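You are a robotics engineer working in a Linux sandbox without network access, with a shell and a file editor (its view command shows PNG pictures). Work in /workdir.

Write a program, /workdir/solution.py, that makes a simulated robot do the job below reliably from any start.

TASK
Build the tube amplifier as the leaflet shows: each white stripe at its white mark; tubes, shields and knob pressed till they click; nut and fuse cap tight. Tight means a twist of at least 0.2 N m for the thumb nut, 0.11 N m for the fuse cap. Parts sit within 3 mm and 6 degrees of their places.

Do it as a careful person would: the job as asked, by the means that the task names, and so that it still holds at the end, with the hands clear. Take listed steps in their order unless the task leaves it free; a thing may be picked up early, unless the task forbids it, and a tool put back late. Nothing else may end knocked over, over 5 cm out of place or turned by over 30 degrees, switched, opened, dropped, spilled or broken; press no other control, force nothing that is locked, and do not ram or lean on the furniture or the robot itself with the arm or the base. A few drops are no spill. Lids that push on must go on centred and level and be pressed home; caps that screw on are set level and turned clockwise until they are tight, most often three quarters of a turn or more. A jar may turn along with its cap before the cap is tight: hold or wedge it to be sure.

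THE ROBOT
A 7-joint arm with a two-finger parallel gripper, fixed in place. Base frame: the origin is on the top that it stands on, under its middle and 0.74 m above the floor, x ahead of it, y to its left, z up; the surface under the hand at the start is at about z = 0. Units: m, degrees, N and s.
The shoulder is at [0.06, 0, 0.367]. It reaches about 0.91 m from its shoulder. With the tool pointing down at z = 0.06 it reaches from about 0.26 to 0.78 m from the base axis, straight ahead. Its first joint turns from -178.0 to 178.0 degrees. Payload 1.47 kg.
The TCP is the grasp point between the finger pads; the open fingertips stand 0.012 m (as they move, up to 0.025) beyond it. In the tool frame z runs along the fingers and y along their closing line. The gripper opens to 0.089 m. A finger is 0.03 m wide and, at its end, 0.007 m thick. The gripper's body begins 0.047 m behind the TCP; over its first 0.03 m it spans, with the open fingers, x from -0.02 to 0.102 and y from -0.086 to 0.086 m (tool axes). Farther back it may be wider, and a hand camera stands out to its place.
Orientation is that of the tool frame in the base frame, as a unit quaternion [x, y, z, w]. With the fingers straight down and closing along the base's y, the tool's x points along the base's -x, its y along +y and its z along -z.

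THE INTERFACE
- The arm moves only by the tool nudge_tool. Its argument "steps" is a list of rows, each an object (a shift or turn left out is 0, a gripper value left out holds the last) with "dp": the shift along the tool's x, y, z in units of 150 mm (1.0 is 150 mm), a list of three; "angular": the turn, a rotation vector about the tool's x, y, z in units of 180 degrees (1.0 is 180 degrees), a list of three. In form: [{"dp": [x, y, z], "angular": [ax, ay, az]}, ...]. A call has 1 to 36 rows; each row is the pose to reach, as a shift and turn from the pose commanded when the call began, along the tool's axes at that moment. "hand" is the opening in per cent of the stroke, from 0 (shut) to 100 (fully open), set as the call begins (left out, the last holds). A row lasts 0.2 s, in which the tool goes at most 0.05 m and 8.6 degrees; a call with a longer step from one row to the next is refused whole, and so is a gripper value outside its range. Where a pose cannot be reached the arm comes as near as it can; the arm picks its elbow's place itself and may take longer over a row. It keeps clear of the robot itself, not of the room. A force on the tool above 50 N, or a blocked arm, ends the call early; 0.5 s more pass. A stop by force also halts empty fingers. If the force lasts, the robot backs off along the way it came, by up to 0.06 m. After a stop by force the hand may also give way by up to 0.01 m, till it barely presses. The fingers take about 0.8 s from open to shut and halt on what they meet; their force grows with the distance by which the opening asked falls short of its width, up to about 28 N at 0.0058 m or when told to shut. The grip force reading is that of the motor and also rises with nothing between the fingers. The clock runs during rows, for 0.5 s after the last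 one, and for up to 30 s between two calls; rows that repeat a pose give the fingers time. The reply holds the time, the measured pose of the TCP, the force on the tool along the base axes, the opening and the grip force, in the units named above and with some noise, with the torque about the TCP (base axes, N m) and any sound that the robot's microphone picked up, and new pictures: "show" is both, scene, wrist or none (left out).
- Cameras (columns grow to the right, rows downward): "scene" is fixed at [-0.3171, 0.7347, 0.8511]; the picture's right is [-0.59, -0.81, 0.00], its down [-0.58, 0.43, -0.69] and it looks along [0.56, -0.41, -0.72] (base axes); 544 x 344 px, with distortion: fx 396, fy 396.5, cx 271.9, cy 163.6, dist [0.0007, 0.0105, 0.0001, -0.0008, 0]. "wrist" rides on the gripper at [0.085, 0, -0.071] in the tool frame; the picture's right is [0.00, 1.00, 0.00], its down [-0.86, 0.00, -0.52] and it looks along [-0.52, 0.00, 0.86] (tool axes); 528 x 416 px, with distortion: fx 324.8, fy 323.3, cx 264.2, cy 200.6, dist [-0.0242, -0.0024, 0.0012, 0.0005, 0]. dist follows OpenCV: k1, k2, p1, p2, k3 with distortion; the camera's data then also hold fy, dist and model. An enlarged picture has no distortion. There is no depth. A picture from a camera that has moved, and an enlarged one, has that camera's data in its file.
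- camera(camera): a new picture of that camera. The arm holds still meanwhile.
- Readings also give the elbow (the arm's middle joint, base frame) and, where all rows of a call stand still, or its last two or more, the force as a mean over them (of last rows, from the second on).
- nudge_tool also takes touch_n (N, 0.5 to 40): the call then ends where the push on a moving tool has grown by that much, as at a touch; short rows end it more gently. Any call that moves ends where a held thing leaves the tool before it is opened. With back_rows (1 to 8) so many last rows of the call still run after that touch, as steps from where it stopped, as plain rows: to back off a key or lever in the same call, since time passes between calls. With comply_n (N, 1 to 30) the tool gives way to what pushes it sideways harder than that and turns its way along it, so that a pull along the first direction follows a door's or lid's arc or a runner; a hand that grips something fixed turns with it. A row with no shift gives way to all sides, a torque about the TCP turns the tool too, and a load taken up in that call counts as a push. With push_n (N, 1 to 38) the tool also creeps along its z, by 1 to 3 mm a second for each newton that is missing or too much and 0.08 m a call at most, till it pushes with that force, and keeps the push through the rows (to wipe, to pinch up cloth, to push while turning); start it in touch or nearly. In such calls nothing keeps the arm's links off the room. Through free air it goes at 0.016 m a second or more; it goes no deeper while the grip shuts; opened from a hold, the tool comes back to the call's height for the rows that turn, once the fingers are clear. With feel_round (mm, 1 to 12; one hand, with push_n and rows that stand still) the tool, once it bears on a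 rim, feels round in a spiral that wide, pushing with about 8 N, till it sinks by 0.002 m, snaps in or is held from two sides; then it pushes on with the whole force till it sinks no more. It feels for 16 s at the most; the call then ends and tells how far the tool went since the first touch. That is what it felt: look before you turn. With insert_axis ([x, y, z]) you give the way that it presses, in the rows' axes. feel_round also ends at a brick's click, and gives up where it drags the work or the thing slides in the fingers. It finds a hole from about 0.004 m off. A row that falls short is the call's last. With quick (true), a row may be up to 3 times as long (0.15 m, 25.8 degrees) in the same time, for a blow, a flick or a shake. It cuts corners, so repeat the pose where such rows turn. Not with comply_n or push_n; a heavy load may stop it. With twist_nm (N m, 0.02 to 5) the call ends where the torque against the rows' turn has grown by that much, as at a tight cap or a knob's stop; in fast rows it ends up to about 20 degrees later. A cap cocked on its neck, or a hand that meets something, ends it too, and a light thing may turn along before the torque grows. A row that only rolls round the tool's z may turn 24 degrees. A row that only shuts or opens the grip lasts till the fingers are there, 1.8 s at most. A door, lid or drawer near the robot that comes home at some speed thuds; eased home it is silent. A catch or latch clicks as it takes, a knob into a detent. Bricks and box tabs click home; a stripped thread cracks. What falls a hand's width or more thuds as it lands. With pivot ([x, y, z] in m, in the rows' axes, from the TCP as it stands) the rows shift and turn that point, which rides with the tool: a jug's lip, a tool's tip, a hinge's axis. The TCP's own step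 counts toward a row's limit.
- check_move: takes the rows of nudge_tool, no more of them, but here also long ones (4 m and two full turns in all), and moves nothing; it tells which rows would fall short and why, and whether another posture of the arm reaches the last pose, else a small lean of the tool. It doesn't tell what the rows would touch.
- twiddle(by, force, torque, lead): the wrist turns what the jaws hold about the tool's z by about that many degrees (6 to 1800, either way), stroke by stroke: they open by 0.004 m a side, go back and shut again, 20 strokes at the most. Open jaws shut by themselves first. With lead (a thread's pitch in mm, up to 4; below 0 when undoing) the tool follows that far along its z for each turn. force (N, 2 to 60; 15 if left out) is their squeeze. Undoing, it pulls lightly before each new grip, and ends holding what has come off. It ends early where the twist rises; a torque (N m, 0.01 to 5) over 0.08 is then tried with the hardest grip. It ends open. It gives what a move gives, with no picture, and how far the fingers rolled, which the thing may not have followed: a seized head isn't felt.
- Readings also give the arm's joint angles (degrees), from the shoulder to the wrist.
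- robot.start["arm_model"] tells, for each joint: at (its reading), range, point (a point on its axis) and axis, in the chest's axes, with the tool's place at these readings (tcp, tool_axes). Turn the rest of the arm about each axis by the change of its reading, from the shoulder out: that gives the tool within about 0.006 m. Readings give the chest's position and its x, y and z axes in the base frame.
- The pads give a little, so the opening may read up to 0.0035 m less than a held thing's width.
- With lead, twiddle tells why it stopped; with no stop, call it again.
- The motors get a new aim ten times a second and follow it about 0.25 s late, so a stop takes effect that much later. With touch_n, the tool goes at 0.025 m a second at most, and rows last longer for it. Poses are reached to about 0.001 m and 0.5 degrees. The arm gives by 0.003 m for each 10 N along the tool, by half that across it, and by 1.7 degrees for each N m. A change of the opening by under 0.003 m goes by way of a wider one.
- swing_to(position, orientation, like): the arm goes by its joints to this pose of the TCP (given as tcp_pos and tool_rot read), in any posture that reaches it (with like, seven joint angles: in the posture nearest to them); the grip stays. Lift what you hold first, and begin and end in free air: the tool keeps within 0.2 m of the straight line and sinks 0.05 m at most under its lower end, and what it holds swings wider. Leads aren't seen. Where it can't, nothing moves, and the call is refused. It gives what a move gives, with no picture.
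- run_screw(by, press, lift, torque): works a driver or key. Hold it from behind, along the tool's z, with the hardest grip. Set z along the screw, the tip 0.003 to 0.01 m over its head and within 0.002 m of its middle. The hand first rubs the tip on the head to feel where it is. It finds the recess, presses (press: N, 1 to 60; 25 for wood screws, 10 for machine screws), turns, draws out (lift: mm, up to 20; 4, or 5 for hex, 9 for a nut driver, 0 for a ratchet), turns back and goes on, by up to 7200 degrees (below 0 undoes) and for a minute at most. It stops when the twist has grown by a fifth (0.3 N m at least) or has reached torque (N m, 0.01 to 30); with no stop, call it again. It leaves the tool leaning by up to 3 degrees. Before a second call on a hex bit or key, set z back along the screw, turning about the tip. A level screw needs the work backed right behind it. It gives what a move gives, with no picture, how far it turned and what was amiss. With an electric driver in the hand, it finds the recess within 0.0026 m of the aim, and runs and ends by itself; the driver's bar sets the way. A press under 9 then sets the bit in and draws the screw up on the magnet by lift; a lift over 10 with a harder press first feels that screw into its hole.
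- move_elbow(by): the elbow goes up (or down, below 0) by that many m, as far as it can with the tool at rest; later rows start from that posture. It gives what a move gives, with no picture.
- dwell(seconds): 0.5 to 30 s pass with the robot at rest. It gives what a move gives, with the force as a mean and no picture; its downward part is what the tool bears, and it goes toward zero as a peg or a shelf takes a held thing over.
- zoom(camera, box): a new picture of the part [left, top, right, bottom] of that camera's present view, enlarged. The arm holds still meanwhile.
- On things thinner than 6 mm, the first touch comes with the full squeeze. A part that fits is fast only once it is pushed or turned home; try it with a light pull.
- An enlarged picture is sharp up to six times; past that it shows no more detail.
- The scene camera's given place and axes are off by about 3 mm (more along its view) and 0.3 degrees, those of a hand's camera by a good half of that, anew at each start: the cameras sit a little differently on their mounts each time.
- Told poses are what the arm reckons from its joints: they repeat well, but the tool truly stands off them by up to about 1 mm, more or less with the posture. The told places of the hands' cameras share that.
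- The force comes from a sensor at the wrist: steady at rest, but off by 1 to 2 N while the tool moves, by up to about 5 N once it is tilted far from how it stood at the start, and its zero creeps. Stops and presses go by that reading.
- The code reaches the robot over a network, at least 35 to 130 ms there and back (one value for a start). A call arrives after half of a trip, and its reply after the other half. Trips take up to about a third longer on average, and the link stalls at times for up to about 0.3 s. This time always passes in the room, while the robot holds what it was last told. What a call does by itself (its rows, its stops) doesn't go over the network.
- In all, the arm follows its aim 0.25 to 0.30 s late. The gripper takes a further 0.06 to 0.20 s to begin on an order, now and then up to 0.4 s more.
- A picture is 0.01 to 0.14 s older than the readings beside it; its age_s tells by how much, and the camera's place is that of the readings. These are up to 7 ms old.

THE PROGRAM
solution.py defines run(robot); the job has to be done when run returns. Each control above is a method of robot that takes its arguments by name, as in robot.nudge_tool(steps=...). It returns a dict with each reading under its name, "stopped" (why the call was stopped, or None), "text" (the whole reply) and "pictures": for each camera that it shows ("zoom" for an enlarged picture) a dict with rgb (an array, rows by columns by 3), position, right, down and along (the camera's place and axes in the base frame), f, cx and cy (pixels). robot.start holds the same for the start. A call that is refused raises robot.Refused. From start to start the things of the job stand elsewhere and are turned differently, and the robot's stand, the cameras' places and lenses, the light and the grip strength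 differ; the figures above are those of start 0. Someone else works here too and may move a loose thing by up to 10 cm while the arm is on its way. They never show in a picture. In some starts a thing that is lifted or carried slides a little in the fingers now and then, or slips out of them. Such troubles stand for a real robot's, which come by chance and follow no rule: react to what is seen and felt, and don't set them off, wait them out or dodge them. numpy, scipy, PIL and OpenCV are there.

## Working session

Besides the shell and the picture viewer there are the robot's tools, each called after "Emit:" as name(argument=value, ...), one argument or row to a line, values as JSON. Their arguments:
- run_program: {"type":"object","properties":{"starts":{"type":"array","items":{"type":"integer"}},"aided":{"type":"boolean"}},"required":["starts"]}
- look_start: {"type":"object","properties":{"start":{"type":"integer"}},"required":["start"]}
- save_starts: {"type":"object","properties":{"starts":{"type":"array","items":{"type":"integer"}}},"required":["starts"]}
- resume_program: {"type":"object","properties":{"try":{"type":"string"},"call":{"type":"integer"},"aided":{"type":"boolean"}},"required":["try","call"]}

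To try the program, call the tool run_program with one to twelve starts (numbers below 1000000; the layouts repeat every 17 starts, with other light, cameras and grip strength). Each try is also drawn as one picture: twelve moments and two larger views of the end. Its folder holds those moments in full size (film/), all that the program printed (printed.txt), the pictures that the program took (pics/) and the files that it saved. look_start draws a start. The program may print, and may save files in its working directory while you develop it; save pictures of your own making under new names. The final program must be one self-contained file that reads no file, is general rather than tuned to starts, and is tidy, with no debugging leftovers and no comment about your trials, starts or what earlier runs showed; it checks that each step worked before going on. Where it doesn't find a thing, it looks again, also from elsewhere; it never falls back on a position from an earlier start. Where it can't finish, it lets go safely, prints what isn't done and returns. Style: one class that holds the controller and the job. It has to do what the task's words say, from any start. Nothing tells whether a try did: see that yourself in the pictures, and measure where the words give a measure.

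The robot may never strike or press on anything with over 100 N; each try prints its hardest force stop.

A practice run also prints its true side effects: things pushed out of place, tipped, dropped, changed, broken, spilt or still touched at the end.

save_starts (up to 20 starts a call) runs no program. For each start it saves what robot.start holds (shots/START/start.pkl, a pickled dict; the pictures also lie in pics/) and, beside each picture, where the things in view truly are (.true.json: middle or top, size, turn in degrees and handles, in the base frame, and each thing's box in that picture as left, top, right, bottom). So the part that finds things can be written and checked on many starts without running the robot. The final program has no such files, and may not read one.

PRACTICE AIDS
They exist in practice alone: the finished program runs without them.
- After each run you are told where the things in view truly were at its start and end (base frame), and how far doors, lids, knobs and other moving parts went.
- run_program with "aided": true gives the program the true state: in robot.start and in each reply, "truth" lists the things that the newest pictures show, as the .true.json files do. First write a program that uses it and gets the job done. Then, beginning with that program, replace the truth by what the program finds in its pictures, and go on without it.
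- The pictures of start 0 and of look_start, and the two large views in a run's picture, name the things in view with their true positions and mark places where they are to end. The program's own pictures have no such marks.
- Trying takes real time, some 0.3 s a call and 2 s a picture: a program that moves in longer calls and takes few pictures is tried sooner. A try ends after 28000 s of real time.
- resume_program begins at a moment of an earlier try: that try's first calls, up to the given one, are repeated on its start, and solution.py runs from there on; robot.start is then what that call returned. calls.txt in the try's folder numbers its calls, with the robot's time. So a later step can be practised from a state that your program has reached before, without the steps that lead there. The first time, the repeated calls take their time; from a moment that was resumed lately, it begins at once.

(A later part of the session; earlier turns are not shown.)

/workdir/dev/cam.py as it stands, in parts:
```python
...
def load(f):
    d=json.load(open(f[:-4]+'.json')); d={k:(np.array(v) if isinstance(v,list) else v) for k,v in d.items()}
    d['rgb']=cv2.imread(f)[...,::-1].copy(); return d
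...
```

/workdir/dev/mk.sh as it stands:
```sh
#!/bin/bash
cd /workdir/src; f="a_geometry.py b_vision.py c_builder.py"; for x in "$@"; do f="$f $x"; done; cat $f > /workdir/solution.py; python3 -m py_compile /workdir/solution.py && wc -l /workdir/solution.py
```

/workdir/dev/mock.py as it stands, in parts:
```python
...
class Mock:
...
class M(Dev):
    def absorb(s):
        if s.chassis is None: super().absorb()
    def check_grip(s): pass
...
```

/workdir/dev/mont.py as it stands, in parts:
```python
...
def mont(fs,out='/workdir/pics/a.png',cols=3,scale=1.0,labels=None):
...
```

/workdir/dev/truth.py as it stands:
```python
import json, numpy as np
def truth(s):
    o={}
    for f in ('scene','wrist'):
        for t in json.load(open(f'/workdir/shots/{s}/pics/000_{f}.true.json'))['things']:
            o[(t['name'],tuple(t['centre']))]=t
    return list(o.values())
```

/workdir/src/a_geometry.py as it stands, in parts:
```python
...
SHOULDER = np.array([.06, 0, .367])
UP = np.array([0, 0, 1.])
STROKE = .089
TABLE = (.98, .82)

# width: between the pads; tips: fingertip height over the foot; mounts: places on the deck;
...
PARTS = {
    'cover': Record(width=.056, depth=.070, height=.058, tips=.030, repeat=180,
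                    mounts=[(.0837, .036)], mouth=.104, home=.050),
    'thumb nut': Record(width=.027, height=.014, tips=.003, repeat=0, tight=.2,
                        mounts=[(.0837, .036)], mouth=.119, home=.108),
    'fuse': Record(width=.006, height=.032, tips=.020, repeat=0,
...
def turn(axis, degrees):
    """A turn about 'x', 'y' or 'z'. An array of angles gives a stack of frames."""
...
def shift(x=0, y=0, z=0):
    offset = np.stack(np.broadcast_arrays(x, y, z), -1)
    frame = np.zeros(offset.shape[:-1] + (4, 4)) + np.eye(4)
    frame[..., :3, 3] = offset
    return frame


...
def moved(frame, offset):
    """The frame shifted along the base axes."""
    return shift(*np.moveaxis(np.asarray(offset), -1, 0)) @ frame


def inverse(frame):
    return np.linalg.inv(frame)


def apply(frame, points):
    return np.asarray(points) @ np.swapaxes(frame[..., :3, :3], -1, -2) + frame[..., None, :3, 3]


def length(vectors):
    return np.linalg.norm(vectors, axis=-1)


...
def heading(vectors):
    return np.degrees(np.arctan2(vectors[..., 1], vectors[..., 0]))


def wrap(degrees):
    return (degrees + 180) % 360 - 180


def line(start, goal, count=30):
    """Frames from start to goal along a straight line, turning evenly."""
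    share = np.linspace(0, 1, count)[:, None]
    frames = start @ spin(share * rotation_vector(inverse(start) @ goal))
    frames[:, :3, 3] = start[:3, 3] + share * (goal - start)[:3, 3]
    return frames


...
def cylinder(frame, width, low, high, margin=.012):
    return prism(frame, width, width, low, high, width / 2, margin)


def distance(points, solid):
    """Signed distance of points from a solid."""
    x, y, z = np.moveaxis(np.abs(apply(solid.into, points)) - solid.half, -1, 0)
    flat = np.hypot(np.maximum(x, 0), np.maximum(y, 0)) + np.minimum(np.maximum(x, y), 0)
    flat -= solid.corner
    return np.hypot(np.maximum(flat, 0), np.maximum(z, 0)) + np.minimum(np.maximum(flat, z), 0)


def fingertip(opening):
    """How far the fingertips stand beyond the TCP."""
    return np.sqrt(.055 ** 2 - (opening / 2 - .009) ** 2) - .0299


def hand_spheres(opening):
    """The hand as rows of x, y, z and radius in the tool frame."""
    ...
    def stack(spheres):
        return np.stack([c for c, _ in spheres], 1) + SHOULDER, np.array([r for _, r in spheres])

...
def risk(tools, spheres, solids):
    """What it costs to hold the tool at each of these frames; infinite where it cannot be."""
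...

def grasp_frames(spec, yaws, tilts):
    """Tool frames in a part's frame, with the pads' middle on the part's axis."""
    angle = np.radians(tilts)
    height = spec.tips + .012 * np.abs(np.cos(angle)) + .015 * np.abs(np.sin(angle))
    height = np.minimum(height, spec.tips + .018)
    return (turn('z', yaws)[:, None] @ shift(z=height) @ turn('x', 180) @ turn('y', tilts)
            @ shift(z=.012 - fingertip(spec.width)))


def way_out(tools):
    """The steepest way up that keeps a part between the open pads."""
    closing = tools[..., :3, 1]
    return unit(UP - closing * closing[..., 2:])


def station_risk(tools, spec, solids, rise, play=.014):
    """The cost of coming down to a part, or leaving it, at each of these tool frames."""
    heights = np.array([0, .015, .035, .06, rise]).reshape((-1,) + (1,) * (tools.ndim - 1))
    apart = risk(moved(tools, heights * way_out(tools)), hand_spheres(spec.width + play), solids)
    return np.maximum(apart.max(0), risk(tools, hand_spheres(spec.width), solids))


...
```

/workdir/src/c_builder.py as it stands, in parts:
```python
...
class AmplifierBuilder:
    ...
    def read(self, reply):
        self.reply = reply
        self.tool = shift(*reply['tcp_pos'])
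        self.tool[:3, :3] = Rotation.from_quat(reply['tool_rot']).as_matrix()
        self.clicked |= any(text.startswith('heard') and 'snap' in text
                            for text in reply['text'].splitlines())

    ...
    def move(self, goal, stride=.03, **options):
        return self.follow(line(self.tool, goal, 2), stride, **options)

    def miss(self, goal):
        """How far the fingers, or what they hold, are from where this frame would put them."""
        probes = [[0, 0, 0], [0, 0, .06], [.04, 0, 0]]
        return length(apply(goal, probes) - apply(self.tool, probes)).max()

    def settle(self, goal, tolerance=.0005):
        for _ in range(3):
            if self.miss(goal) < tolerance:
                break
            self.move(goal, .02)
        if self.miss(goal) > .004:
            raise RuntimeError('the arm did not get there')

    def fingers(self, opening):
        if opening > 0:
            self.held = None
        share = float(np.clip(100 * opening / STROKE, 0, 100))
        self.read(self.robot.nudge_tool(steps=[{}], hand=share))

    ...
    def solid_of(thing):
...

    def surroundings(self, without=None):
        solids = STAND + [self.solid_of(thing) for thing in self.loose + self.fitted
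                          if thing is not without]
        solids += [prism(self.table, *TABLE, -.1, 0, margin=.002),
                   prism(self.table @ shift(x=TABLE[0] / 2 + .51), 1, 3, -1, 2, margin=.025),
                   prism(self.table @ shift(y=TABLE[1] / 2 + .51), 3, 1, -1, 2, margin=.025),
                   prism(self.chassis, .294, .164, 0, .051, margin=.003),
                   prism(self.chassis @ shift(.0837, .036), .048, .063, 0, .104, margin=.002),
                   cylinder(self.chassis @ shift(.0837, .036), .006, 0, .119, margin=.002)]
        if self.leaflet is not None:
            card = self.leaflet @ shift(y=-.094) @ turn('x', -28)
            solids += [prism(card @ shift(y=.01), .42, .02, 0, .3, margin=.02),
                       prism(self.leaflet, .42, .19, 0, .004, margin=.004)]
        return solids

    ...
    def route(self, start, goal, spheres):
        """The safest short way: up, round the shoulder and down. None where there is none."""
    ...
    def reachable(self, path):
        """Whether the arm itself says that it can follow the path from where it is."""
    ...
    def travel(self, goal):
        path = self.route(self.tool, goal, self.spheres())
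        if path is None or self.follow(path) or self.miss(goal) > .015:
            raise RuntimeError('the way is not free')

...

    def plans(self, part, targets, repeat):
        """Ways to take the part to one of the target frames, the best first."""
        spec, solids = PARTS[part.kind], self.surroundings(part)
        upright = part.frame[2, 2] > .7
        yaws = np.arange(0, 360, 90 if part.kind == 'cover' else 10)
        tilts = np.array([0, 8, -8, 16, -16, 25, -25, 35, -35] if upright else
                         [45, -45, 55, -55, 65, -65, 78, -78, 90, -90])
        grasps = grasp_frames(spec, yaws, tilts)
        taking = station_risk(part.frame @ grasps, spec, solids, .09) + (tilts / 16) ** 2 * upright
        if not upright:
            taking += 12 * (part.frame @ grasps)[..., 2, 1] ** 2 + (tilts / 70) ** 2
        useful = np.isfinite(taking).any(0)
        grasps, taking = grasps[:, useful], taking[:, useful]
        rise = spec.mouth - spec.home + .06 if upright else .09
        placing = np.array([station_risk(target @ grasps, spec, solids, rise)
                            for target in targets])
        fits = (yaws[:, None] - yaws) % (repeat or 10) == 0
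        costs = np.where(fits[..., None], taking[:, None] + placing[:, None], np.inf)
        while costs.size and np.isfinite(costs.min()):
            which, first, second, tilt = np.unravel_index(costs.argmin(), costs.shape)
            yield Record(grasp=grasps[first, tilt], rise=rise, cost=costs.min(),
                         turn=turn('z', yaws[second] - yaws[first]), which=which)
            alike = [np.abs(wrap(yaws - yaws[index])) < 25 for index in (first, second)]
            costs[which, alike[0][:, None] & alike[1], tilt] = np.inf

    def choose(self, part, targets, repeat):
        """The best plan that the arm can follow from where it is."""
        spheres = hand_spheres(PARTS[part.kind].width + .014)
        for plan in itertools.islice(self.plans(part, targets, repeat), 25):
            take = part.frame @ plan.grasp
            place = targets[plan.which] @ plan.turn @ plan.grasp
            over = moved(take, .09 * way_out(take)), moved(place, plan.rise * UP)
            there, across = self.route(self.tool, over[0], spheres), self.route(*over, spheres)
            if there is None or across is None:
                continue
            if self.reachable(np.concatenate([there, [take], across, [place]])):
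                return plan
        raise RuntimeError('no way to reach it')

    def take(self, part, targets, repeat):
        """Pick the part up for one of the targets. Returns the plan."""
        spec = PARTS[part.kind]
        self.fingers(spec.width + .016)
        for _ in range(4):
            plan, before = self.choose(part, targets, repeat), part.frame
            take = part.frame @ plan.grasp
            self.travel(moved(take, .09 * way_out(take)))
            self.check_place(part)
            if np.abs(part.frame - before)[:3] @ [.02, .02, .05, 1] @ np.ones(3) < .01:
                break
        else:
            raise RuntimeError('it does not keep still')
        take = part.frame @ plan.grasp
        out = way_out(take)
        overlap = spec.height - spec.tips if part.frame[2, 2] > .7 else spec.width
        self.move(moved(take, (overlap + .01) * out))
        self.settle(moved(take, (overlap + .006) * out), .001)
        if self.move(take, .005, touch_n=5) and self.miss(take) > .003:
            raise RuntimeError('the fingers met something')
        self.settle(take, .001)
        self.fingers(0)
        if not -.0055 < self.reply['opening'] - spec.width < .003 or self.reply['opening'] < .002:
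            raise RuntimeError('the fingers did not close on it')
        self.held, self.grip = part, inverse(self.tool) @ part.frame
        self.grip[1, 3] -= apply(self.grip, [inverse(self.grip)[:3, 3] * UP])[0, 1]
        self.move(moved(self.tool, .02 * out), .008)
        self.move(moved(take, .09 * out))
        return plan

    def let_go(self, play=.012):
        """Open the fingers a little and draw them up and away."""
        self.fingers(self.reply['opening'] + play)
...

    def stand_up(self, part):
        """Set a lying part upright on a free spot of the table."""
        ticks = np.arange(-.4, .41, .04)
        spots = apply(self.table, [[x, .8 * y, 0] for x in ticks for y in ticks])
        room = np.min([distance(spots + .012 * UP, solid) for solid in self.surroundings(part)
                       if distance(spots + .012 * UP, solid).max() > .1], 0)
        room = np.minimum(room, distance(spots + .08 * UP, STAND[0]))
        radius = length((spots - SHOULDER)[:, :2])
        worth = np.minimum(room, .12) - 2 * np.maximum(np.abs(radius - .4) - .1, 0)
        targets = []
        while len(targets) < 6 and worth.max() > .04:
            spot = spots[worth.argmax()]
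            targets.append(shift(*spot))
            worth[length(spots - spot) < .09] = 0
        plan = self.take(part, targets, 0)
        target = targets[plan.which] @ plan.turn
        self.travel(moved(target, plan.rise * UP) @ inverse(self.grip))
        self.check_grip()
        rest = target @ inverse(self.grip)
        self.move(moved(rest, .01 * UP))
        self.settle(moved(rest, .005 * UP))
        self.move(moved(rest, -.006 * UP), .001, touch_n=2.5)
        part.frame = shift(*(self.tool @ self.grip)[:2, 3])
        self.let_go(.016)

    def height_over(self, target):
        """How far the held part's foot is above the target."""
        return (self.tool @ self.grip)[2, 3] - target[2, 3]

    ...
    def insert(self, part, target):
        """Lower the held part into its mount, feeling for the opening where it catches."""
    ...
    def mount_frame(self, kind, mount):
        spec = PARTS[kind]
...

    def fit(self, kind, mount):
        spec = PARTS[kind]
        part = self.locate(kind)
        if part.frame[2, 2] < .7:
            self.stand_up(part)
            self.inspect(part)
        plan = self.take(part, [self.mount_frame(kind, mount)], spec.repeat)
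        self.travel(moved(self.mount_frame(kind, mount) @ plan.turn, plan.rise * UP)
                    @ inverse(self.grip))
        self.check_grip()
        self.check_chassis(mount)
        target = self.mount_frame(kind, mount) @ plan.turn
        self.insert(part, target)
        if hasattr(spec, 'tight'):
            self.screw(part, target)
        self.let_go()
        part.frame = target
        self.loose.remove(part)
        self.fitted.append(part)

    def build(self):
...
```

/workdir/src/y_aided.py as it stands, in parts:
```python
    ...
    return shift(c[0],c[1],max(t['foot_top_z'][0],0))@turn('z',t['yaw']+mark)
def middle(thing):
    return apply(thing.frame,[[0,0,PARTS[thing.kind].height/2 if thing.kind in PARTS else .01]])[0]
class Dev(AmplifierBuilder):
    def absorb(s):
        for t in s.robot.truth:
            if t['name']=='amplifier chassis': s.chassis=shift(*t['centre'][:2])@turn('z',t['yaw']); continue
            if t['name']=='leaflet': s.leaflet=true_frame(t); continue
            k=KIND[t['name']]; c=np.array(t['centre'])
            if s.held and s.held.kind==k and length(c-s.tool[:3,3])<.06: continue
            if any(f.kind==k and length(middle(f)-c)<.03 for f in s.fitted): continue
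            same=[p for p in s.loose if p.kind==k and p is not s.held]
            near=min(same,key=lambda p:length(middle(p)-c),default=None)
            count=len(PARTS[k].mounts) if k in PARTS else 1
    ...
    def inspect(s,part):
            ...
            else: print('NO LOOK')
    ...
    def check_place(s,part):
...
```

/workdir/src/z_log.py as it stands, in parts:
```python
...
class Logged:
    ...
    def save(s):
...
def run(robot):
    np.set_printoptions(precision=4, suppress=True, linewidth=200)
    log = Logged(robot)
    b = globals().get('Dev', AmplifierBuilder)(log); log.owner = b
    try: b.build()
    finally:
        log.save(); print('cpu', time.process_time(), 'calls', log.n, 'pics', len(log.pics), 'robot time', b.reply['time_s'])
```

```bash
cd /workdir; sed -i 's/        self.loose.remove(part)/        self.loose = [thing for thing in self.loose if thing is not part]/' src/c_builder.py; dev/mk.sh y_aided.py z_log.py; cat > dev/t5.py <<'E'
import sys; sys.path.insert(0,'/workdir/dev')
from mock import *
for k in range(17):
    r=Mock(k); b=M(r); b.k=k; r.b=b; b.absorb(); b.table=pickle.load(open('dev/tables.pkl','rb'))[k]
    for p in b.loose:
        if p.kind in PARTS and p.frame[2,2]<.7:
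            c=middle(p); rel=wrap(heading(p.frame[:3,2])-heading(c-SHOULDER))
            tilts=np.array([35,-35,45,-45,55,-55,65,-65,78,-78,90,-90,100,-100]); yaws=np.arange(0,360,10)
            G=p.frame@grasp_frames(PARTS[p.kind],yaws,tilts); cost=station_risk(G,PARTS[p.kind],b.surroundings(p),.09)
            print(k,p.kind,'r%.2f rel %.0f'%(length((c-SHOULDER)[:2]),rel),cost.min(0).round(1))
E
python3 dev/t5.py
```

```text
828 /workdir/solution.py
0 tall tube r0.44 rel -84 [inf inf inf inf inf inf inf inf inf  0.  0.  0.  0.  0.]
1 tall tube r0.55 rel -78 [inf inf inf inf inf inf inf inf inf inf inf inf inf inf]
1 tall tube r0.45 rel -68 [inf inf inf inf inf inf inf inf  0.  0.  0.  0.  0.  0.]
2 tall tube r0.55 rel 154 [inf inf inf inf inf inf inf inf inf 0.  1.3 0.  0.9 0. ]
2 tall tube r0.32 rel -64 [inf inf inf inf inf inf inf inf 0.3 0.3 inf inf inf inf]
3 tall tube r0.58 rel 124 [inf inf inf inf inf inf inf inf  0.  0.  0.  0.  0.  0.]
5 tall tube r0.70 rel 7 [inf inf inf inf inf inf inf inf inf inf inf inf inf inf]
5 tall tube r0.31 rel -156 [inf inf inf inf inf inf inf inf 2.1 2.1 0.6 0.2 1.5 0. ]
6 tall tube r0.52 rel 37 [inf inf inf inf inf inf inf inf inf 0.2 0.9 0.  0.  0. ]
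7 tall tube r0.32 rel -146 [inf inf inf inf inf inf inf inf inf inf 0.  0.  0.5 inf]
8 tall tube r0.60 rel 163 [inf inf inf inf inf inf inf inf 0.9 0.  1.7 0.  2.2 0. ]
8 tall tube r0.36 rel -81 [inf inf inf inf inf inf inf inf inf inf inf inf inf inf]
8 short tube r0.46 rel -55 [inf inf inf inf inf inf inf inf inf inf inf inf inf inf]
9 tall tube r0.55 rel -104 [inf inf inf inf inf inf inf inf inf inf inf inf inf 1.1]
10 tall tube r0.28 rel -166 [inf inf inf inf inf inf inf inf inf inf 3.3 1.3 inf 0. ]
10 short tube r0.36 rel 121 [inf inf inf inf inf inf inf inf inf inf inf inf inf inf]
11 tall tube r0.49 rel 131 [inf inf inf inf inf inf inf inf 0.1 0.1 0.  0.  0.  0. ]
12 tall tube r0.61 rel -141 [inf inf inf inf inf inf inf inf 0.9 0.6 0.  0.  0.  inf]
12 tall tube r0.32 rel -131 [inf inf inf inf inf inf inf inf 0.5 0.5 0.  0.  0.  0. ]
13 tall tube r0.58 rel 27 [inf inf inf inf inf inf inf inf inf inf 1.6 2.  0.  0.1]
13 tall tube r0.48 rel -119 [inf inf inf inf inf inf inf inf inf inf inf inf inf inf]
13 short tube r0.59 rel -42 [inf inf inf inf inf inf inf inf inf inf  0.  0. inf inf]
14 tall tube r0.22 rel -84 [inf inf inf inf inf inf inf inf 3.3 3.3 inf inf inf inf]
15 tall tube r0.53 rel -39 [inf inf inf inf inf inf inf inf 0.  0.1 0.  0.  0.3 0.3]
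15 tall tube r0.28 rel 180 [inf inf inf inf inf inf inf inf inf inf inf inf inf inf]
16 tall tube r0.70 rel 147 [inf inf inf inf inf inf inf inf inf inf inf inf inf inf]
16 tall tube r0.50 rel 97 [inf inf inf inf inf inf inf inf  0.  0.  0.  0.  0.  0.]
```

```bash
cd /workdir; python3 - <<'E'
s=open('src/a_geometry.py').read()
a=s.index('def grasp_frames'); b=s.index('def way_out')
s=s[:a]+s[b:]
s=s.replace('''def station_risk(''','''def grasp_frames(spec, frame, yaws, tilts):
    """Tool frames, in the part's frame, that have the pads round its axis and off the table."""
    angle = np.radians(tilts)
    height = spec.tips + .012 * np.abs(np.cos(angle)) + .015 * np.abs(np.sin(angle))
    tools = (frame @ turn('z', yaws)[:, None] @ shift(z=height) @ turn('x', 180)
             @ turn('y', tilts) @ shift(z=.012 - fingertip(spec.width)))
    lowest = np.minimum(*[apply(tools, hand_spheres(spec.width + play)[:, :3])[..., 2].min(-1)
                          for play in (0, PLAY)])
    return inverse(frame) @ moved(tools, np.clip(.003 - lowest, 0, .008)[..., None] * way_out(tools))


def station_risk(''').replace("rise, play=.014):","rise):").replace("hand_spheres(spec.width + play), solids)","hand_spheres(spec.width + PLAY), solids)").replace("STROKE = .089\n","STROKE = .089\nPLAY = .012\n")
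open('src/a_geometry.py','w').write(s)
s=open('src/c_builder.py').read()
s=s.replace("grasp_frames(spec, yaws, tilts)","grasp_frames(spec, part.frame, yaws, tilts)").replace("width + .014","width + PLAY").replace("spec.width + .016","spec.width + PLAY")
open('src/c_builder.py','w').write(s)
E
sed -i 's/grasp_frames(PARTS\[p.kind\],/grasp_frames(PARTS[p.kind],p.frame,/' dev/t5.py; dev/mk.sh y_aided.py z_log.py; python3 dev/t5.py
```

```text
831 /workdir/solution.py
0 tall tube r0.44 rel -84 [inf inf inf inf inf 0.8 inf 0.1 inf 0.  0.  0.  0.  0. ]
1 tall tube r0.55 rel -78 [inf 0.6 0.4 0.2 0.2 0.2 0.1 0.1 0.1 0.1 0.  0.  0.3 0.4]
1 tall tube r0.45 rel -68 [inf 4.  inf 0.2 0.1 0.1 0.  0.  0.  0.  0.  0.  0.  0. ]
2 tall tube r0.55 rel 154 [inf inf inf inf inf inf inf 1.  inf 0.  0.1 0.  0.  0. ]
2 tall tube r0.32 rel -64 [inf 3.7 inf 3.  0.9 1.9 0.1 0.2 0.  0.  0.  0.  0.3 0.3]
3 tall tube r0.58 rel 124 [inf 0.8 0.7 0.6 0.3 0.3 0.2 0.2 0.  0.  0.  0.  0.  0. ]
5 tall tube r0.70 rel 7 [inf inf inf inf inf inf inf inf inf inf inf inf inf inf]
5 tall tube r0.31 rel -156 [inf inf inf inf inf inf inf inf 0.5 0.5 0.  0.  0.  0. ]
6 tall tube r0.52 rel 37 [inf inf inf inf inf inf inf 0.9 inf 0.  0.  0.  0.  0. ]
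7 tall tube r0.32 rel -146 [inf inf inf inf inf 1.2 inf 0.9 0.2 0.2 0.  0.  0.  2.9]
8 tall tube r0.60 rel 163 [inf inf inf 1.8 inf 0.7 0.2 0.  0.1 0.  0.  0.  0.3 0. ]
8 tall tube r0.36 rel -81 [inf inf inf inf inf inf inf inf  0.  0.  0.  0.  0.  0.]
8 short tube r0.46 rel -55 [inf 4.8 inf 0.5 inf 0.3 0.  0.1 0.  0.  0.  0.  0.  0. ]
9 tall tube r0.55 rel -104 [inf inf inf inf inf inf inf inf inf inf inf 0.2 inf 0.1]
10 tall tube r0.28 rel -166 [inf inf inf inf inf inf inf inf 2.8 2.8 0.1 0.1 0.2 0. ]
10 short tube r0.36 rel 121 [inf inf inf inf inf inf inf inf inf inf inf inf inf inf]
11 tall tube r0.49 rel 131 [inf 2.8 1.5 0.9 0.6 0.6 0.2 0.2 0.  0.  0.  0.  0.  0. ]
12 tall tube r0.61 rel -141 [inf inf inf inf inf inf 3.8 3.8 0.  0.  0.  0.  0.  0.3]
12 tall tube r0.32 rel -131 [inf inf inf 1.2 inf 0.6 inf 0.4 0.1 0.1 0.  0.  0.  0. ]
13 tall tube r0.58 rel 27 [inf inf inf inf inf inf inf inf 0.  0.1 0.  0.  0.  0. ]
13 tall tube r0.48 rel -119 [inf inf inf inf inf inf inf inf inf inf inf inf inf inf]
13 short tube r0.59 rel -42 [inf inf inf inf inf inf 1.9 2.  0.  0.  0.  0.  0.  0. ]
14 tall tube r0.22 rel -84 [inf inf inf 2.7 inf 2.4 inf inf 2.7 2.7 0.7 0.7 0.3 0.3]
15 tall tube r0.53 rel -39 [inf inf inf inf 0.8 1.4 0.  0.  0.  0.  0.  0.  0.  0.2]
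15 tall tube r0.28 rel 180 [inf inf inf inf inf inf inf inf inf inf inf 4.7 inf 1.3]
16 tall tube r0.70 rel 147 [inf inf inf inf inf inf inf inf inf inf inf inf inf inf]
16 tall tube r0.50 rel 97 [inf inf 4.3 4.3 1.9 1.9 0.4 0.4 0.  0.  0.  0.  0.  0. ]
```

```bash
cd /workdir; cat > dev/t6.py <<'E'
import sys; sys.path.insert(0,'/workdir/dev')
from mock import *
from mont import mont
ims=[]
for k,kind,rr in ((5,'tall tube',.70),(10,'short tube',.36),(13,'tall tube',.48),(16,'tall tube',.70),(9,'tall tube',.55),(15,'tall tube',.28)):
    r=Mock(k); b=M(r); b.k=k; r.b=b; b.absorb(); b.table=pickle.load(open('dev/tables.pkl','rb'))[k]
    p=[p for p in b.loose if p.kind==kind and p.frame[2,2]<.7 and abs(length((middle(p)-SHOULDER)[:2])-rr)<.01][0]
    c=middle(p); g=np.arange(-.15,.15,.0006); X,Y=np.meshgrid(g,-g); im=np.zeros(X.shape+(3,),np.uint8)
    for ch,z in enumerate((.002,.017,.07)):
        P=np.stack([X+c[0],Y+c[1],0*X+z],-1); im[...,ch]=255*(np.min([distance(P,s) for s in b.surroundings()],0)<0)
    cv2.line(im,(250,250),tuple((250+60*np.array([p.frame[0,2],-p.frame[1,2]])).astype(int)),(0,0,255),2)
    ims.append(im)
    print(k,[(q.kind,distance(apply(p.frame,[[0,0,z] for z in np.linspace(0,PARTS[kind].height,8)]),b.solid_of(q)).min().round(3)) for q in b.loose if q is not p and length(middle(q)-c)<.15])
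mont(ims,cols=3,labels=[5,10,13,16,9,15])
E
python3 dev/t6.py
```

```text
5 [('shield', np.float64(0.023)), ('shield', np.float64(0.106)), ('holder', np.float64(0.025))]
10 [('tall tube', np.float64(0.114)), ('holder', np.float64(0.016))]
13 [('shield', np.float64(0.073))]
16 [('short tube', np.float64(0.088)), ('shield', np.float64(0.022)), ('holder', np.float64(0.025))]
9 [('short tube', np.float64(0.12))]
15 [('short tube', np.float64(0.038))]
```

View /workdir/pics/a.png

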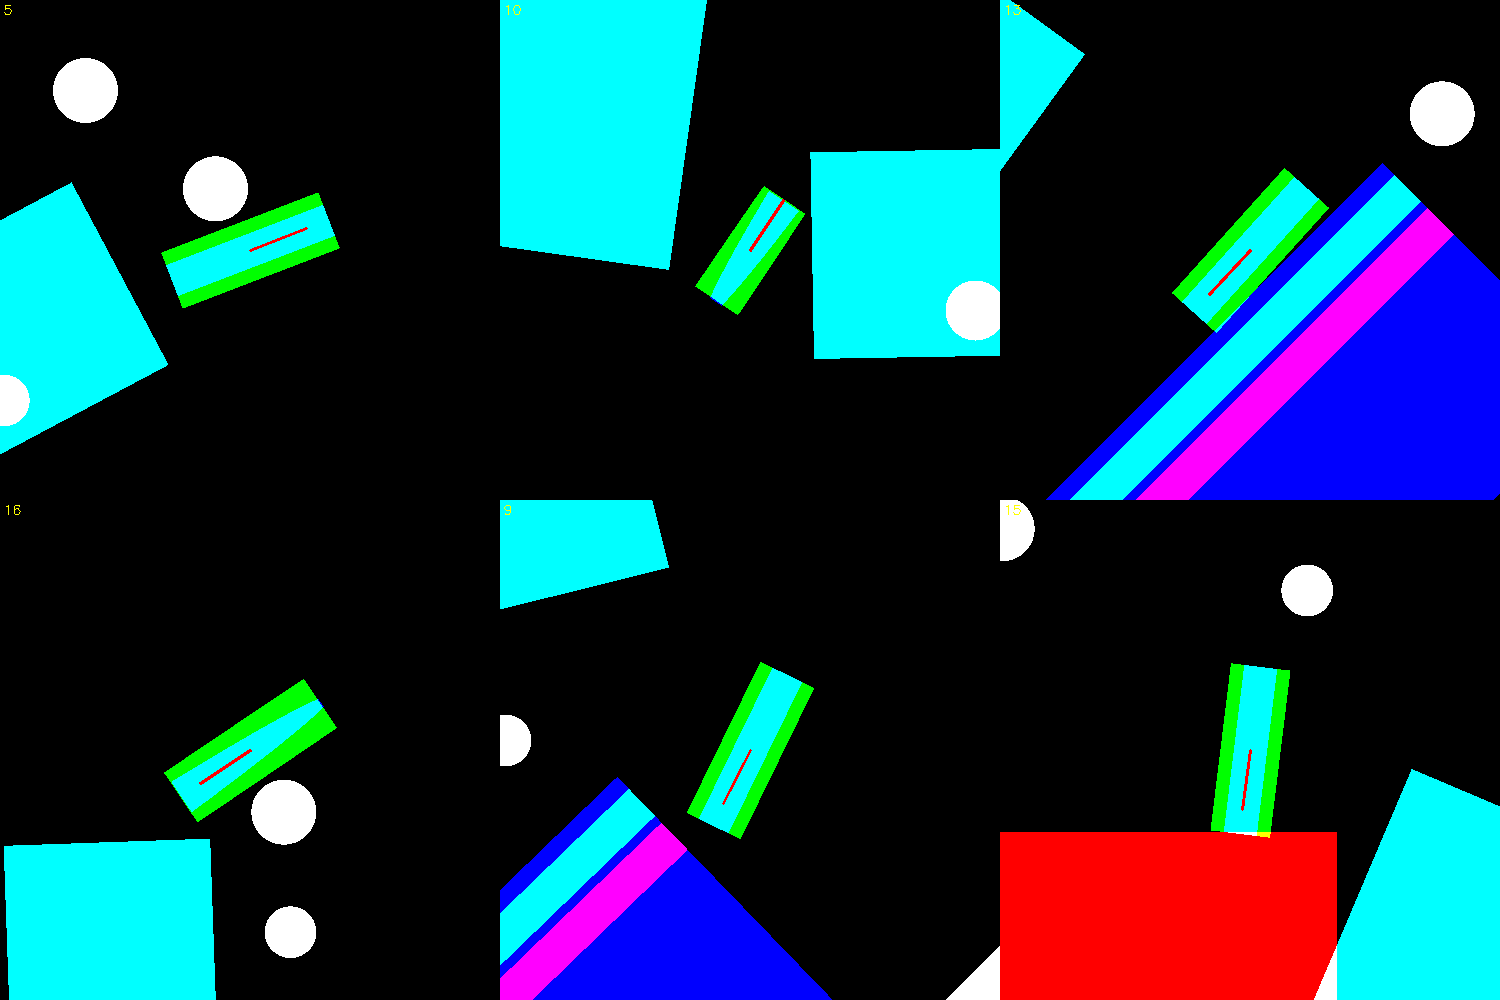

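```bash
cd /workdir; python3 - <<'E'
s=open('src/a_geometry.py').read()
a=s.index('def grasp_frames'); b=s.index('STAND = ')
s=s[:a]+'''def grasp_options(spec, frame):
    """Tool frames in the part's frame, by yaw and by style, and what each of them costs."""
    yaws = np.arange(0, 360, 90 if hasattr(spec, 'depth') else 10)
    if is_upright(frame):
        tilts = np.array([0, 8, -8, 16, -16, 25, -25, 35, -35])
        angles = np.radians(np.abs(tilts))
        heights, bites = spec.tips + .012 * np.cos(angles) + .015 * np.sin(angles), .012
        costs = (tilts / 16) ** 2
    else:
        slants = np.array([45, 55, 65, 78, 90, 105, 120])
        tilts, shares, bites = map(np.ravel, np.meshgrid(np.r_[slants, -slants],
                                                         (.68, .5, .32), (.012, .005)))
        heights = shares * spec.height
        costs = (tilts / 70) ** 2 + 3 * (.68 - shares) + 2 * (bites < .01)
    grasps = (turn('z', yaws)[:, None] @ shift(z=heights) @ turn('x', 180) @ turn('y', tilts)
              @ shift(z=bites - fingertip(spec.width)))
    tools, hand = frame @ grasps, hand_spheres(spec.width + PLAY)
    tips = np.vstack([hand, hand_spheres(spec.width)])
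    lift = np.maximum(.003 - apply(tools, tips[tips[:, 2] > .01, :3])[..., 2].min(-1), 0)
    grasps = inverse(frame) @ moved(tools, lift[..., None] * way_out(tools))
    body = hand[hand[:, 3] > 0]
    room = distance(apply(grasps, body[:, :3]), cylinder(np.eye(4), spec.width, 0, spec.height))
    good = ((room - body[:, 3]).min(-1) > .003) & (lift < bites - .003 + .25 * bites)
    good &= (tools[..., 2, 2] < -.6) & (np.abs(tools[..., 2, 1]) < .55)
    return yaws, grasps, np.where(good, costs + 12 * tools[..., 2, 1] ** 2, np.inf)


def station_risk(tools, spec, solids, rise, costs=0.):
    """Adds the risk of coming down to a part, or leaving it, at each of these tool frames."""
    worst = np.where(np.isfinite(costs), np.zeros(tools.shape[:-2]), np.inf)
    for height, play in ((0, PLAY), (0, 0), (.015, PLAY), (.035, PLAY), (.06, PLAY), (rise, PLAY)):
        left = np.isfinite(worst)
        if left.any():
            raised = moved(tools[left], height * way_out(tools[left]))
            worst[left] = np.maximum(worst[left],
                                     risk(raised, hand_spheres(spec.width + play), solids))
    return costs + worst


def stroke_cost(costs):
    """What screwing adds at each yaw: it needs a wide free run, most of it still ahead."""
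    free = costs < costs.min(0) + 4
    ahead, behind = (np.cumprod([np.roll(free, sense * k, 0) for k in range(33)], 0).sum(0) * 10
                     for sense in (1, -1))
    return 300 / np.clip(ahead + behind - 20, 1, 320) + 60 / (ahead + 1)


'''+s[b:]
s=s.replace('''def line(start''','''def is_upright(frame):
    return frame[2, 2] > .7


def line(start''')
open('src/a_geometry.py','w').write(s)
s=open('src/c_builder.py').read()
a=s.index('    def plans('); b=s.index('        take = part.frame @ plan.grasp\n        out =')
s=s[:a]+'''    def taking_costs(self, part, solids):
        spec = PARTS[part.kind]
        yaws, grasps, costs = grasp_options(spec, part.frame)
        return yaws, grasps, station_risk(part.frame @ grasps, spec, solids, HOVER, costs)

    def plans(self, part, targets, mounting):
        """Ways to take the part to one of the target frames, the best first."""
        spec, solids = PARTS[part.kind], self.surroundings(part)
        yaws, grasps, taking = self.taking_costs(part, solids)
        upright = is_upright(targets[0])
        if upright:
            taking[grasps[..., 2, 2] > .02] = np.inf
        styles = [style for style in np.argsort(taking.min(0))[:14]
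                  if np.isfinite(taking[:, style].min())]
        grasps, taking = grasps[:, styles], taking[:, styles]
        if upright and not mounting:
            grasps = turn('z', yaws - yaws[taking.argmin(0)][:, None]).swapaxes(0, 1) @ grasps[
                taking.argmin(0), np.arange(len(styles))]
            taking = np.where(taking == taking.min(0), taking, np.inf)
        repeat = (spec.repeat if mounting else 0) if upright else 360
        rise = spec.mouth - spec.home + .06 if mounting else HOVER
        needed = np.where(np.isfinite(taking) | (repeat < 360), 0., np.inf)
        placing = np.array([station_risk(target @ grasps, spec, solids, rise, needed)
                            for target in targets])
        if mounting and hasattr(spec, 'tight'):
            placing += stroke_cost(placing[0])
        fits = (yaws[:, None] - yaws) % (repeat or 10) == 0
        costs = np.where(fits[..., None], taking[:, None] + placing[:, None], np.inf)
        while costs.size and np.isfinite(costs.min()):
            which, first, second, style = np.unravel_index(costs.argmin(), costs.shape)
            yield Record(grasp=grasps[first, style], rise=rise, cost=costs.min(),
                         turn=turn('z', yaws[second] - yaws[first]), target=targets[which])
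            alike = [np.abs(wrap(yaws - yaws[index])) < 25 for index in (first, second)]
            costs[which, alike[0][:, None] & alike[1], style] = np.inf

    def choose(self, part, targets, mounting=False, limit=np.inf):
        """The best plan that the arm can follow from where it is, or None."""
        spheres = hand_spheres(PARTS[part.kind].width + PLAY)
        self.fingers(PARTS[part.kind].width + PLAY)
        for plan in itertools.islice(self.plans(part, targets, mounting), 25):
            if plan.cost > limit:
                break
            take, place = part.frame @ plan.grasp, plan.target @ plan.turn @ plan.grasp
            over = moved(take, HOVER * way_out(take)), moved(place, plan.rise * way_out(place))
            there = self.route(self.tool, over[0], spheres)
            across = None if there is None else self.route(*over, spheres)
            if across is not None and self.reachable(np.vstack([there, [take], across, [place]])):
                return plan
        return None

    def free_spots(self, part, count):
        """Roomy places on the table, within easy reach."""
        ticks = np.arange(-.4, .41, .04)
        spots = apply(self.table, [[x, .8 * y, 0] for x in ticks for y in ticks])
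        room = np.min([distance(spots + height * UP, solid) for solid in self.surroundings(part)
                       if solid.margin > .002 for height in (.003, .08)], 0)
        radius = length((spots - SHOULDER)[:, :2])
        worth = np.minimum(room, .13) - np.maximum(np.abs(radius - .42) - .1, 0) / 2
        chosen = []
        while len(chosen) < count and (worth.max() > .05 or not chosen):
            chosen.append(spots[worth.argmax()])
            worth[length(spots - chosen[-1]) < .09] = -1
        return chosen

    def make_room(self, part):
        """Set aside the neighbour that is most in the way. Returns whether there was one."""
        def cost_without(thing):
            return self.taking_costs(part, self.surroundings(part, thing))[2].min()

        near = [thing for thing in self.loose if thing is not part and thing.kind in PARTS
                and length(middle(thing) - middle(part)) < .13]
        worst = min(near, key=cost_without, default=None)
        if worst is None or not cost_without(worst) + 3 < cost_without(None):
            return False
        self.inspect(worst)
        return self.set_aside(worst)

    def set_aside(self, part):
        """Stand the part on a free spot, or else lay it there in a handier way."""
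        spots = self.free_spots(part, 5)
        stood = [shift(*spot) for spot in spots]
        lying = moved(part.frame, middle(part) * [-1, -1, 0])
        laid = [shift(*spot) @ turn('z', heading(spot - SHOULDER) - heading(lying[:3, 2]) + angle)
                @ lying for spot in spots[:2] for angle in (-110, -70, 70, 110)]
        plan = self.choose(part, stood, limit=np.inf if is_upright(part.frame) else 10)
        if plan is None and not is_upright(part.frame):
            plan = self.choose(part, laid, limit=14)
        if plan is None:
            return False
        if self.take(part, plan):
            self.travel(moved(plan.target @ plan.turn, HOVER * UP) @ inverse(self.grip))
            self.check_grip()
            self.put_down(plan.target @ plan.turn)
        return True

    def put_down(self, target):
        part, rest = self.held, target @ inverse(self.grip)
        self.move(moved(rest, .01 * UP))
        self.settle(moved(rest, .005 * UP))
        self.move(moved(rest, -.006 * UP), .001, touch_n=2.5)
        part.frame = self.tool @ self.grip
        part.frame[2, 3] = target[2, 3]
        self.let_go()

    def take(self, part, plan):
        """Pick the part up. Returns False, with an empty hand, where it has moved meanwhile."""
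        spec, before = PARTS[part.kind], part.frame
        take = part.frame @ plan.grasp
        self.travel(moved(take, HOVER * way_out(take)))
        self.check_place(part)
        if apart(part.frame, before) > .005:
            return False
'''+s[b:]
s=s.replace("part.frame[2, 2] > .7","is_upright(part.frame)").replace("self.move(moved(take, .09 * out))\n        return plan","self.move(moved(take, HOVER * out))\n        return True")
a=s.index('    def stand_up('); b=s.index('    def height_over(')
s=s[:a]+s[b:]
a=s.index("        if part.frame[2, 2] < .7:\n"); b=s.index("        self.travel(moved(self.mount_frame(kind, mount) @ plan.turn")
s=s[:a]+'''        for _ in range(7):
            if is_upright(part.frame):
                targets = [self.mount_frame(kind, mount)]
                plan = self.choose(part, targets, True, 16)
                if plan is None and not self.make_room(part) and not self.set_aside(part):
                    raise RuntimeError('there is no way to take it')
                if plan is not None and self.take(part, plan):
                    break
            elif not self.set_aside(part) and not self.make_room(part):
                raise RuntimeError('there is no way to take it')
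            self.inspect(part)
        else:
            raise RuntimeError('there is no way to bring it there')
'''+s[b:]
s=s.replace("def surroundings(self, without=None):","def surroundings(self, *without):").replace("if thing is not without]","if not any(thing is other for other in without)]")
s=s.replace('''    def miss(self, goal):
        """How far the fingers, or what they hold, are from where this frame would put them."""
        probes = [[0, 0, 0], [0, 0, .06], [.04, 0, 0]]
        return length(apply(goal, probes) - apply(self.tool, probes)).max()

''','').replace("self.miss(","apart(self.tool, ")
open('src/c_builder.py','w').write(s)
s=open('src/a_geometry.py').read()
s=s.replace('''def line(start''','''def middle(thing):
    height = PARTS[thing.kind].height if thing.kind in PARTS else .018
    return apply(thing.frame, [height / 2 * UP])[0]


def apart(first, second):
    """How far the points of a hand-sized thing lie apart between two frames."""
    probes = [[0, 0, 0], [0, 0, .06], [.04, 0, 0]]
    return length(apply(first, probes) - apply(second, probes)).max()


def line(start''').replace("PLAY = .012\n","PLAY = .012\nHOVER = .09\n")
open('src/a_geometry.py','w').write(s)
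s=open('src/y_aided.py').read()
a=s.index('def middle'); b=s.index('class Dev')
s=s[:a]+s[b:]
s=s[:s.index('    def choose(')]+'''    def choose(s,part,targets,mounting=False,limit=np.inf):
        p=super().choose(part,targets,mounting,limit)
        print('plan', '' if mounting else 'stand' if is_upright(targets[0]) else 'lay', '' if mounting else part.kind, '%.1f/%.0f'%(p.cost,np.degrees(np.arccos(-p.grasp[2,2]))) if p else None); return p
'''
open('src/y_aided.py','w').write(s)
E
dev/mk.sh y_aided.py z_log.py; cat > dev/mall.sh <<'E'
cd /workdir; export OMP_NUM_THREADS=1 OPENBLAS_NUM_THREADS=1; timeout 500 python3 dev/mock.py 0 1 2 3 4 5 6 7 8 > /tmp/m1 2>&1 & timeout 500 python3 dev/mock.py 9 10 11 12 13 14 15 16 > /tmp/m2 2>&1; wait; cat /tmp/m1 /tmp/m2 | sed 's/  */ /g; s/plan //g'
E
bash dev/mall.sh
```

```text
913 /workdir/solution.py
0 7s cpu, 491 robot | cover 2.0/8 | thumb nut 7.3/16 FAIL fuse not found | fuse cap 5.8/16 | knob 9.3/25 | tall tube 0.1/0 | tall tube stand tall tube 0.8/55 0.0/0 | short tube 1.0/8 | short tube 0.0/0 | shield 1.4/8 | shield 2.1/16 
1 18s cpu, 452 robot | cover 0.6/8 FAIL thumb nut not found | fuse NO LOOK 4.4/25 | fuse cap 4.2/16 | knob 4.6/16 | tall tube stand tall tube 0.6/45 0.0/0 | tall tube stand tall tube 0.6/45 0.0/0 | short tube 0.5/8 | short tube 0.0/0 | shield 1.0/8 | shield 1.0/8 
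2 13s cpu, 555 robot | cover 1.2/16 | thumb nut 6.6/8 FAIL fuse not found | fuse cap None stand fuse cap 0.0/0 None stand fuse cap 0.0/0 None stand fuse cap 0.0/0 None stand fuse cap 0.0/0 None stand fuse cap 0.0/0 None stand fuse cap 0.0/0 None stand fuse cap 0.0/0 FAIL fuse cap there is no way to bring it there FAIL knob not found | tall tube stand tall tube 1.9/65 0.5/8 | tall tube stand tall tube 1.1/65 0.3/8 | short tube 3.4/25 | short tube 3.2/25 | shield 5.0/25 | shield 2.6/16 
3 16s cpu, 694 robot | cover 1.0/16 | thumb nut 6.6/16 | fuse 2.8/25 | fuse cap 8.2/25 | knob None stand knob 0.0/0 None stand knob 0.0/0 None stand knob 0.0/0 None stand knob 0.0/0 None stand knob 0.0/0 None stand knob 0.0/0 None stand knob 0.0/0 FAIL knob there is no way to bring it there | tall tube 0.3/8 | tall tube stand tall tube 1.0/55 0.0/0 | short tube 2.5/16 | short tube 0.6/8 | shield 3.6/16 | shield 1.2/8 
4 7s cpu, 472 robot | cover 1.2/16 | thumb nut 6.7/16 | fuse 3.3/25 | fuse cap 8.5/25 | knob 8.5/25 | tall tube 0.3/8 | tall tube 0.1/0 | short tube 2.8/16 | short tube 0.6/8 | shield 3.1/16 | shield 1.3/8 
5 17s cpu, 409 robot | cover 0.1/0 | thumb nut 8.1/25 FAIL fuse not found | fuse cap 3.2/16 | knob 1.4/8 | tall tube stand tall tube None lay tall tube None stand shield None FAIL tall tube there is no way to take it | tall tube stand tall tube None lay tall tube None stand shield None FAIL tall tube there is no way to take it | short tube 0.4/8 | short tube 0.2/0 | shield 1.1/8 | shield 0.6/0 
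6 7s cpu, 484 robot | cover 1.1/16 | thumb nut 6.6/16 FAIL fuse not found | fuse cap 6.2/25 | knob 6.6/25 | tall tube 0.2/0 | tall tube stand tall tube 2.2/65 0.0/0 | short tube 1.9/16 | short tube 0.3/8 | shield 1.9/8 | shield 0.6/0 
7 6s cpu, 449 robot | cover 0.6/8 FAIL thumb nut not found | fuse 2.8/25 | fuse cap 6.7/25 | knob 6.6/25 | tall tube 0.3/8 | tall tube stand tall tube 2.3/65 2.7/16 | short tube 2.8/16 | short tube 1.1/16 | shield 3.0/16 | shield 1.8/8 
8 6s cpu, 546 robot | cover 1.1/16 | thumb nut 6.6/16 FAIL fuse not found | fuse cap 7.4/25 | knob 9.7/25 | tall tube stand tall tube 1.0/65 0.3/8 | tall tube stand tall tube 1.6/55 0.0/0 | short tube 2.3/16 | short tube stand short tube 0.8/45 0.4/8 | shield 2.5/16 | shield 1.0/8 
9 6s cpu, 502 robot | cover 0.4/8 | thumb nut 6.1/8 FAIL fuse not found | fuse cap 13.0/25 FAIL knob not found | tall tube 0.4/8 | tall tube stand tall tube 4.1/78 0.3/8 | short tube 2.7/25 | short tube 1.3/16 | shield 4.9/25 | shield 2.3/16 
/workdir/solution.py:876: RuntimeWarning: invalid value encountered in arccos
 print('plan', '' if mounting else 'stand' if is_upright(targets[0]) else 'lay', '' if mounting else part.kind, '%.1f/%.0f'%(p.cost,np.degrees(np.arccos(-p.grasp[2,2]))) if p else None); return p
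10 7s cpu, 504 robot | cover 0.2/0 | thumb nut 4.7/0 FAIL fuse not found | fuse cap 4.2/16 | knob 1.8/8 | tall tube 0.3/8 | tall tube stand tall tube 3.0/90 0.1/nan | short tube 1.6/16 | short tube stand short tube 2.1/65 1.1/16 | shield 2.6/16 | shield 4.1/25 
11 5s cpu, 456 robot | cover 1.1/16 | thumb nut 6.3/16 FAIL fuse not found | fuse cap 5.2/16 FAIL knob not found | tall tube 0.1/0 | tall tube stand tall tube 1.2/65 1.4/8 | short tube 0.7/8 | short tube 0.0/0 | shield 1.1/8 | shield 0.3/0 
12 12s cpu, 541 robot | cover None stand cover 0.3/8 FAIL cover the way is not free | thumb nut 2.3/16 | fuse 1.0/16 | fuse cap 3.2/16 | knob 1.5/16 | tall tube stand tall tube 1.9/65 0.0/0 | tall tube stand tall tube 1.6/45 0.0/0 | short tube 0.3/8 | short tube 0.0/0 | shield 0.9/8 | shield 0.9/8 
13 7s cpu, 550 robot | cover 1.1/16 | thumb nut 6.4/16 | fuse 2.9/25 | fuse cap 8.5/25 FAIL knob not found | tall tube stand tall tube 2.0/78 0.3/8 | tall tube stand tall tube 8.8/78 0.1/0 | short tube 2.8/16 | short tube stand short tube 1.6/78 0.9/8 | shield 2.9/16 | shield 1.5/8 
14 6s cpu, 464 robot | cover 0.0/0 | thumb nut 5.8/16 FAIL fuse not found | fuse cap 3.5/16 | knob 2.0/16 | tall tube 0.0/0 | tall tube stand tall tube 2.5/55 0.0/0 | short tube 0.3/8 | short tube 0.0/0 | shield 1.0/8 | shield 0.4/0 
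15 9s cpu, 515 robot FAIL cover not found | thumb nut 1.1/0 | fuse 0.3/8 | fuse cap 1.5/8 FAIL knob not found | tall tube stand tall tube 1.3/55 0.1/0 | tall tube stand tall tube None lay tall tube 2.8/90 stand tall tube 1.0/45 0.3/8 | short tube 1.0/16 | short tube 2.7/16 | shield 3.5/16 | shield 2.9/16 
16 9s cpu, 586 robot | cover 2.1/8 | thumb nut 4.7/0 FAIL fuse not found | fuse cap 5.1/8 | knob None stand knob 2.7/25 2.4/16 | tall tube stand tall tube 1.2/65 0.5/8 | tall tube stand tall tube None lay tall tube None stand shield 0.0/0 stand tall tube 1.0/55 0.5/8 | short tube 0.0/0 | short tube 0.0/0 | shield 0.3/0 | shield 0.3/0 
```

```bash
cd /workdir; python3 - <<'E'
s=open('src/z_log.py').read()
s=s.replace('''    try: b.build()
    finally:
        log.save(); print(''','''    import contextlib
    try:
        with open('log.txt', 'w') as f, contextlib.redirect_stdout(f): b.build()
    finally:
        print(*[l[:150] for l in open('log.txt') if l[0].isalpha() and not l.startswith(('plan', 'grip', 'see'))][:12], sep='', end='')
        log.save(); print(''')
open('src/z_log.py','w').write(s)
s=open('src/y_aided.py').read()
s=s.replace("np.arccos(-p.grasp[2,2])","np.arccos(np.clip(-p.grasp[2,2],-1,1))")
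open('src/y_aided.py','w').write(s)
E
dev/mk.sh y_aided.py z_log.py
```

```text
916 /workdir/solution.py
```

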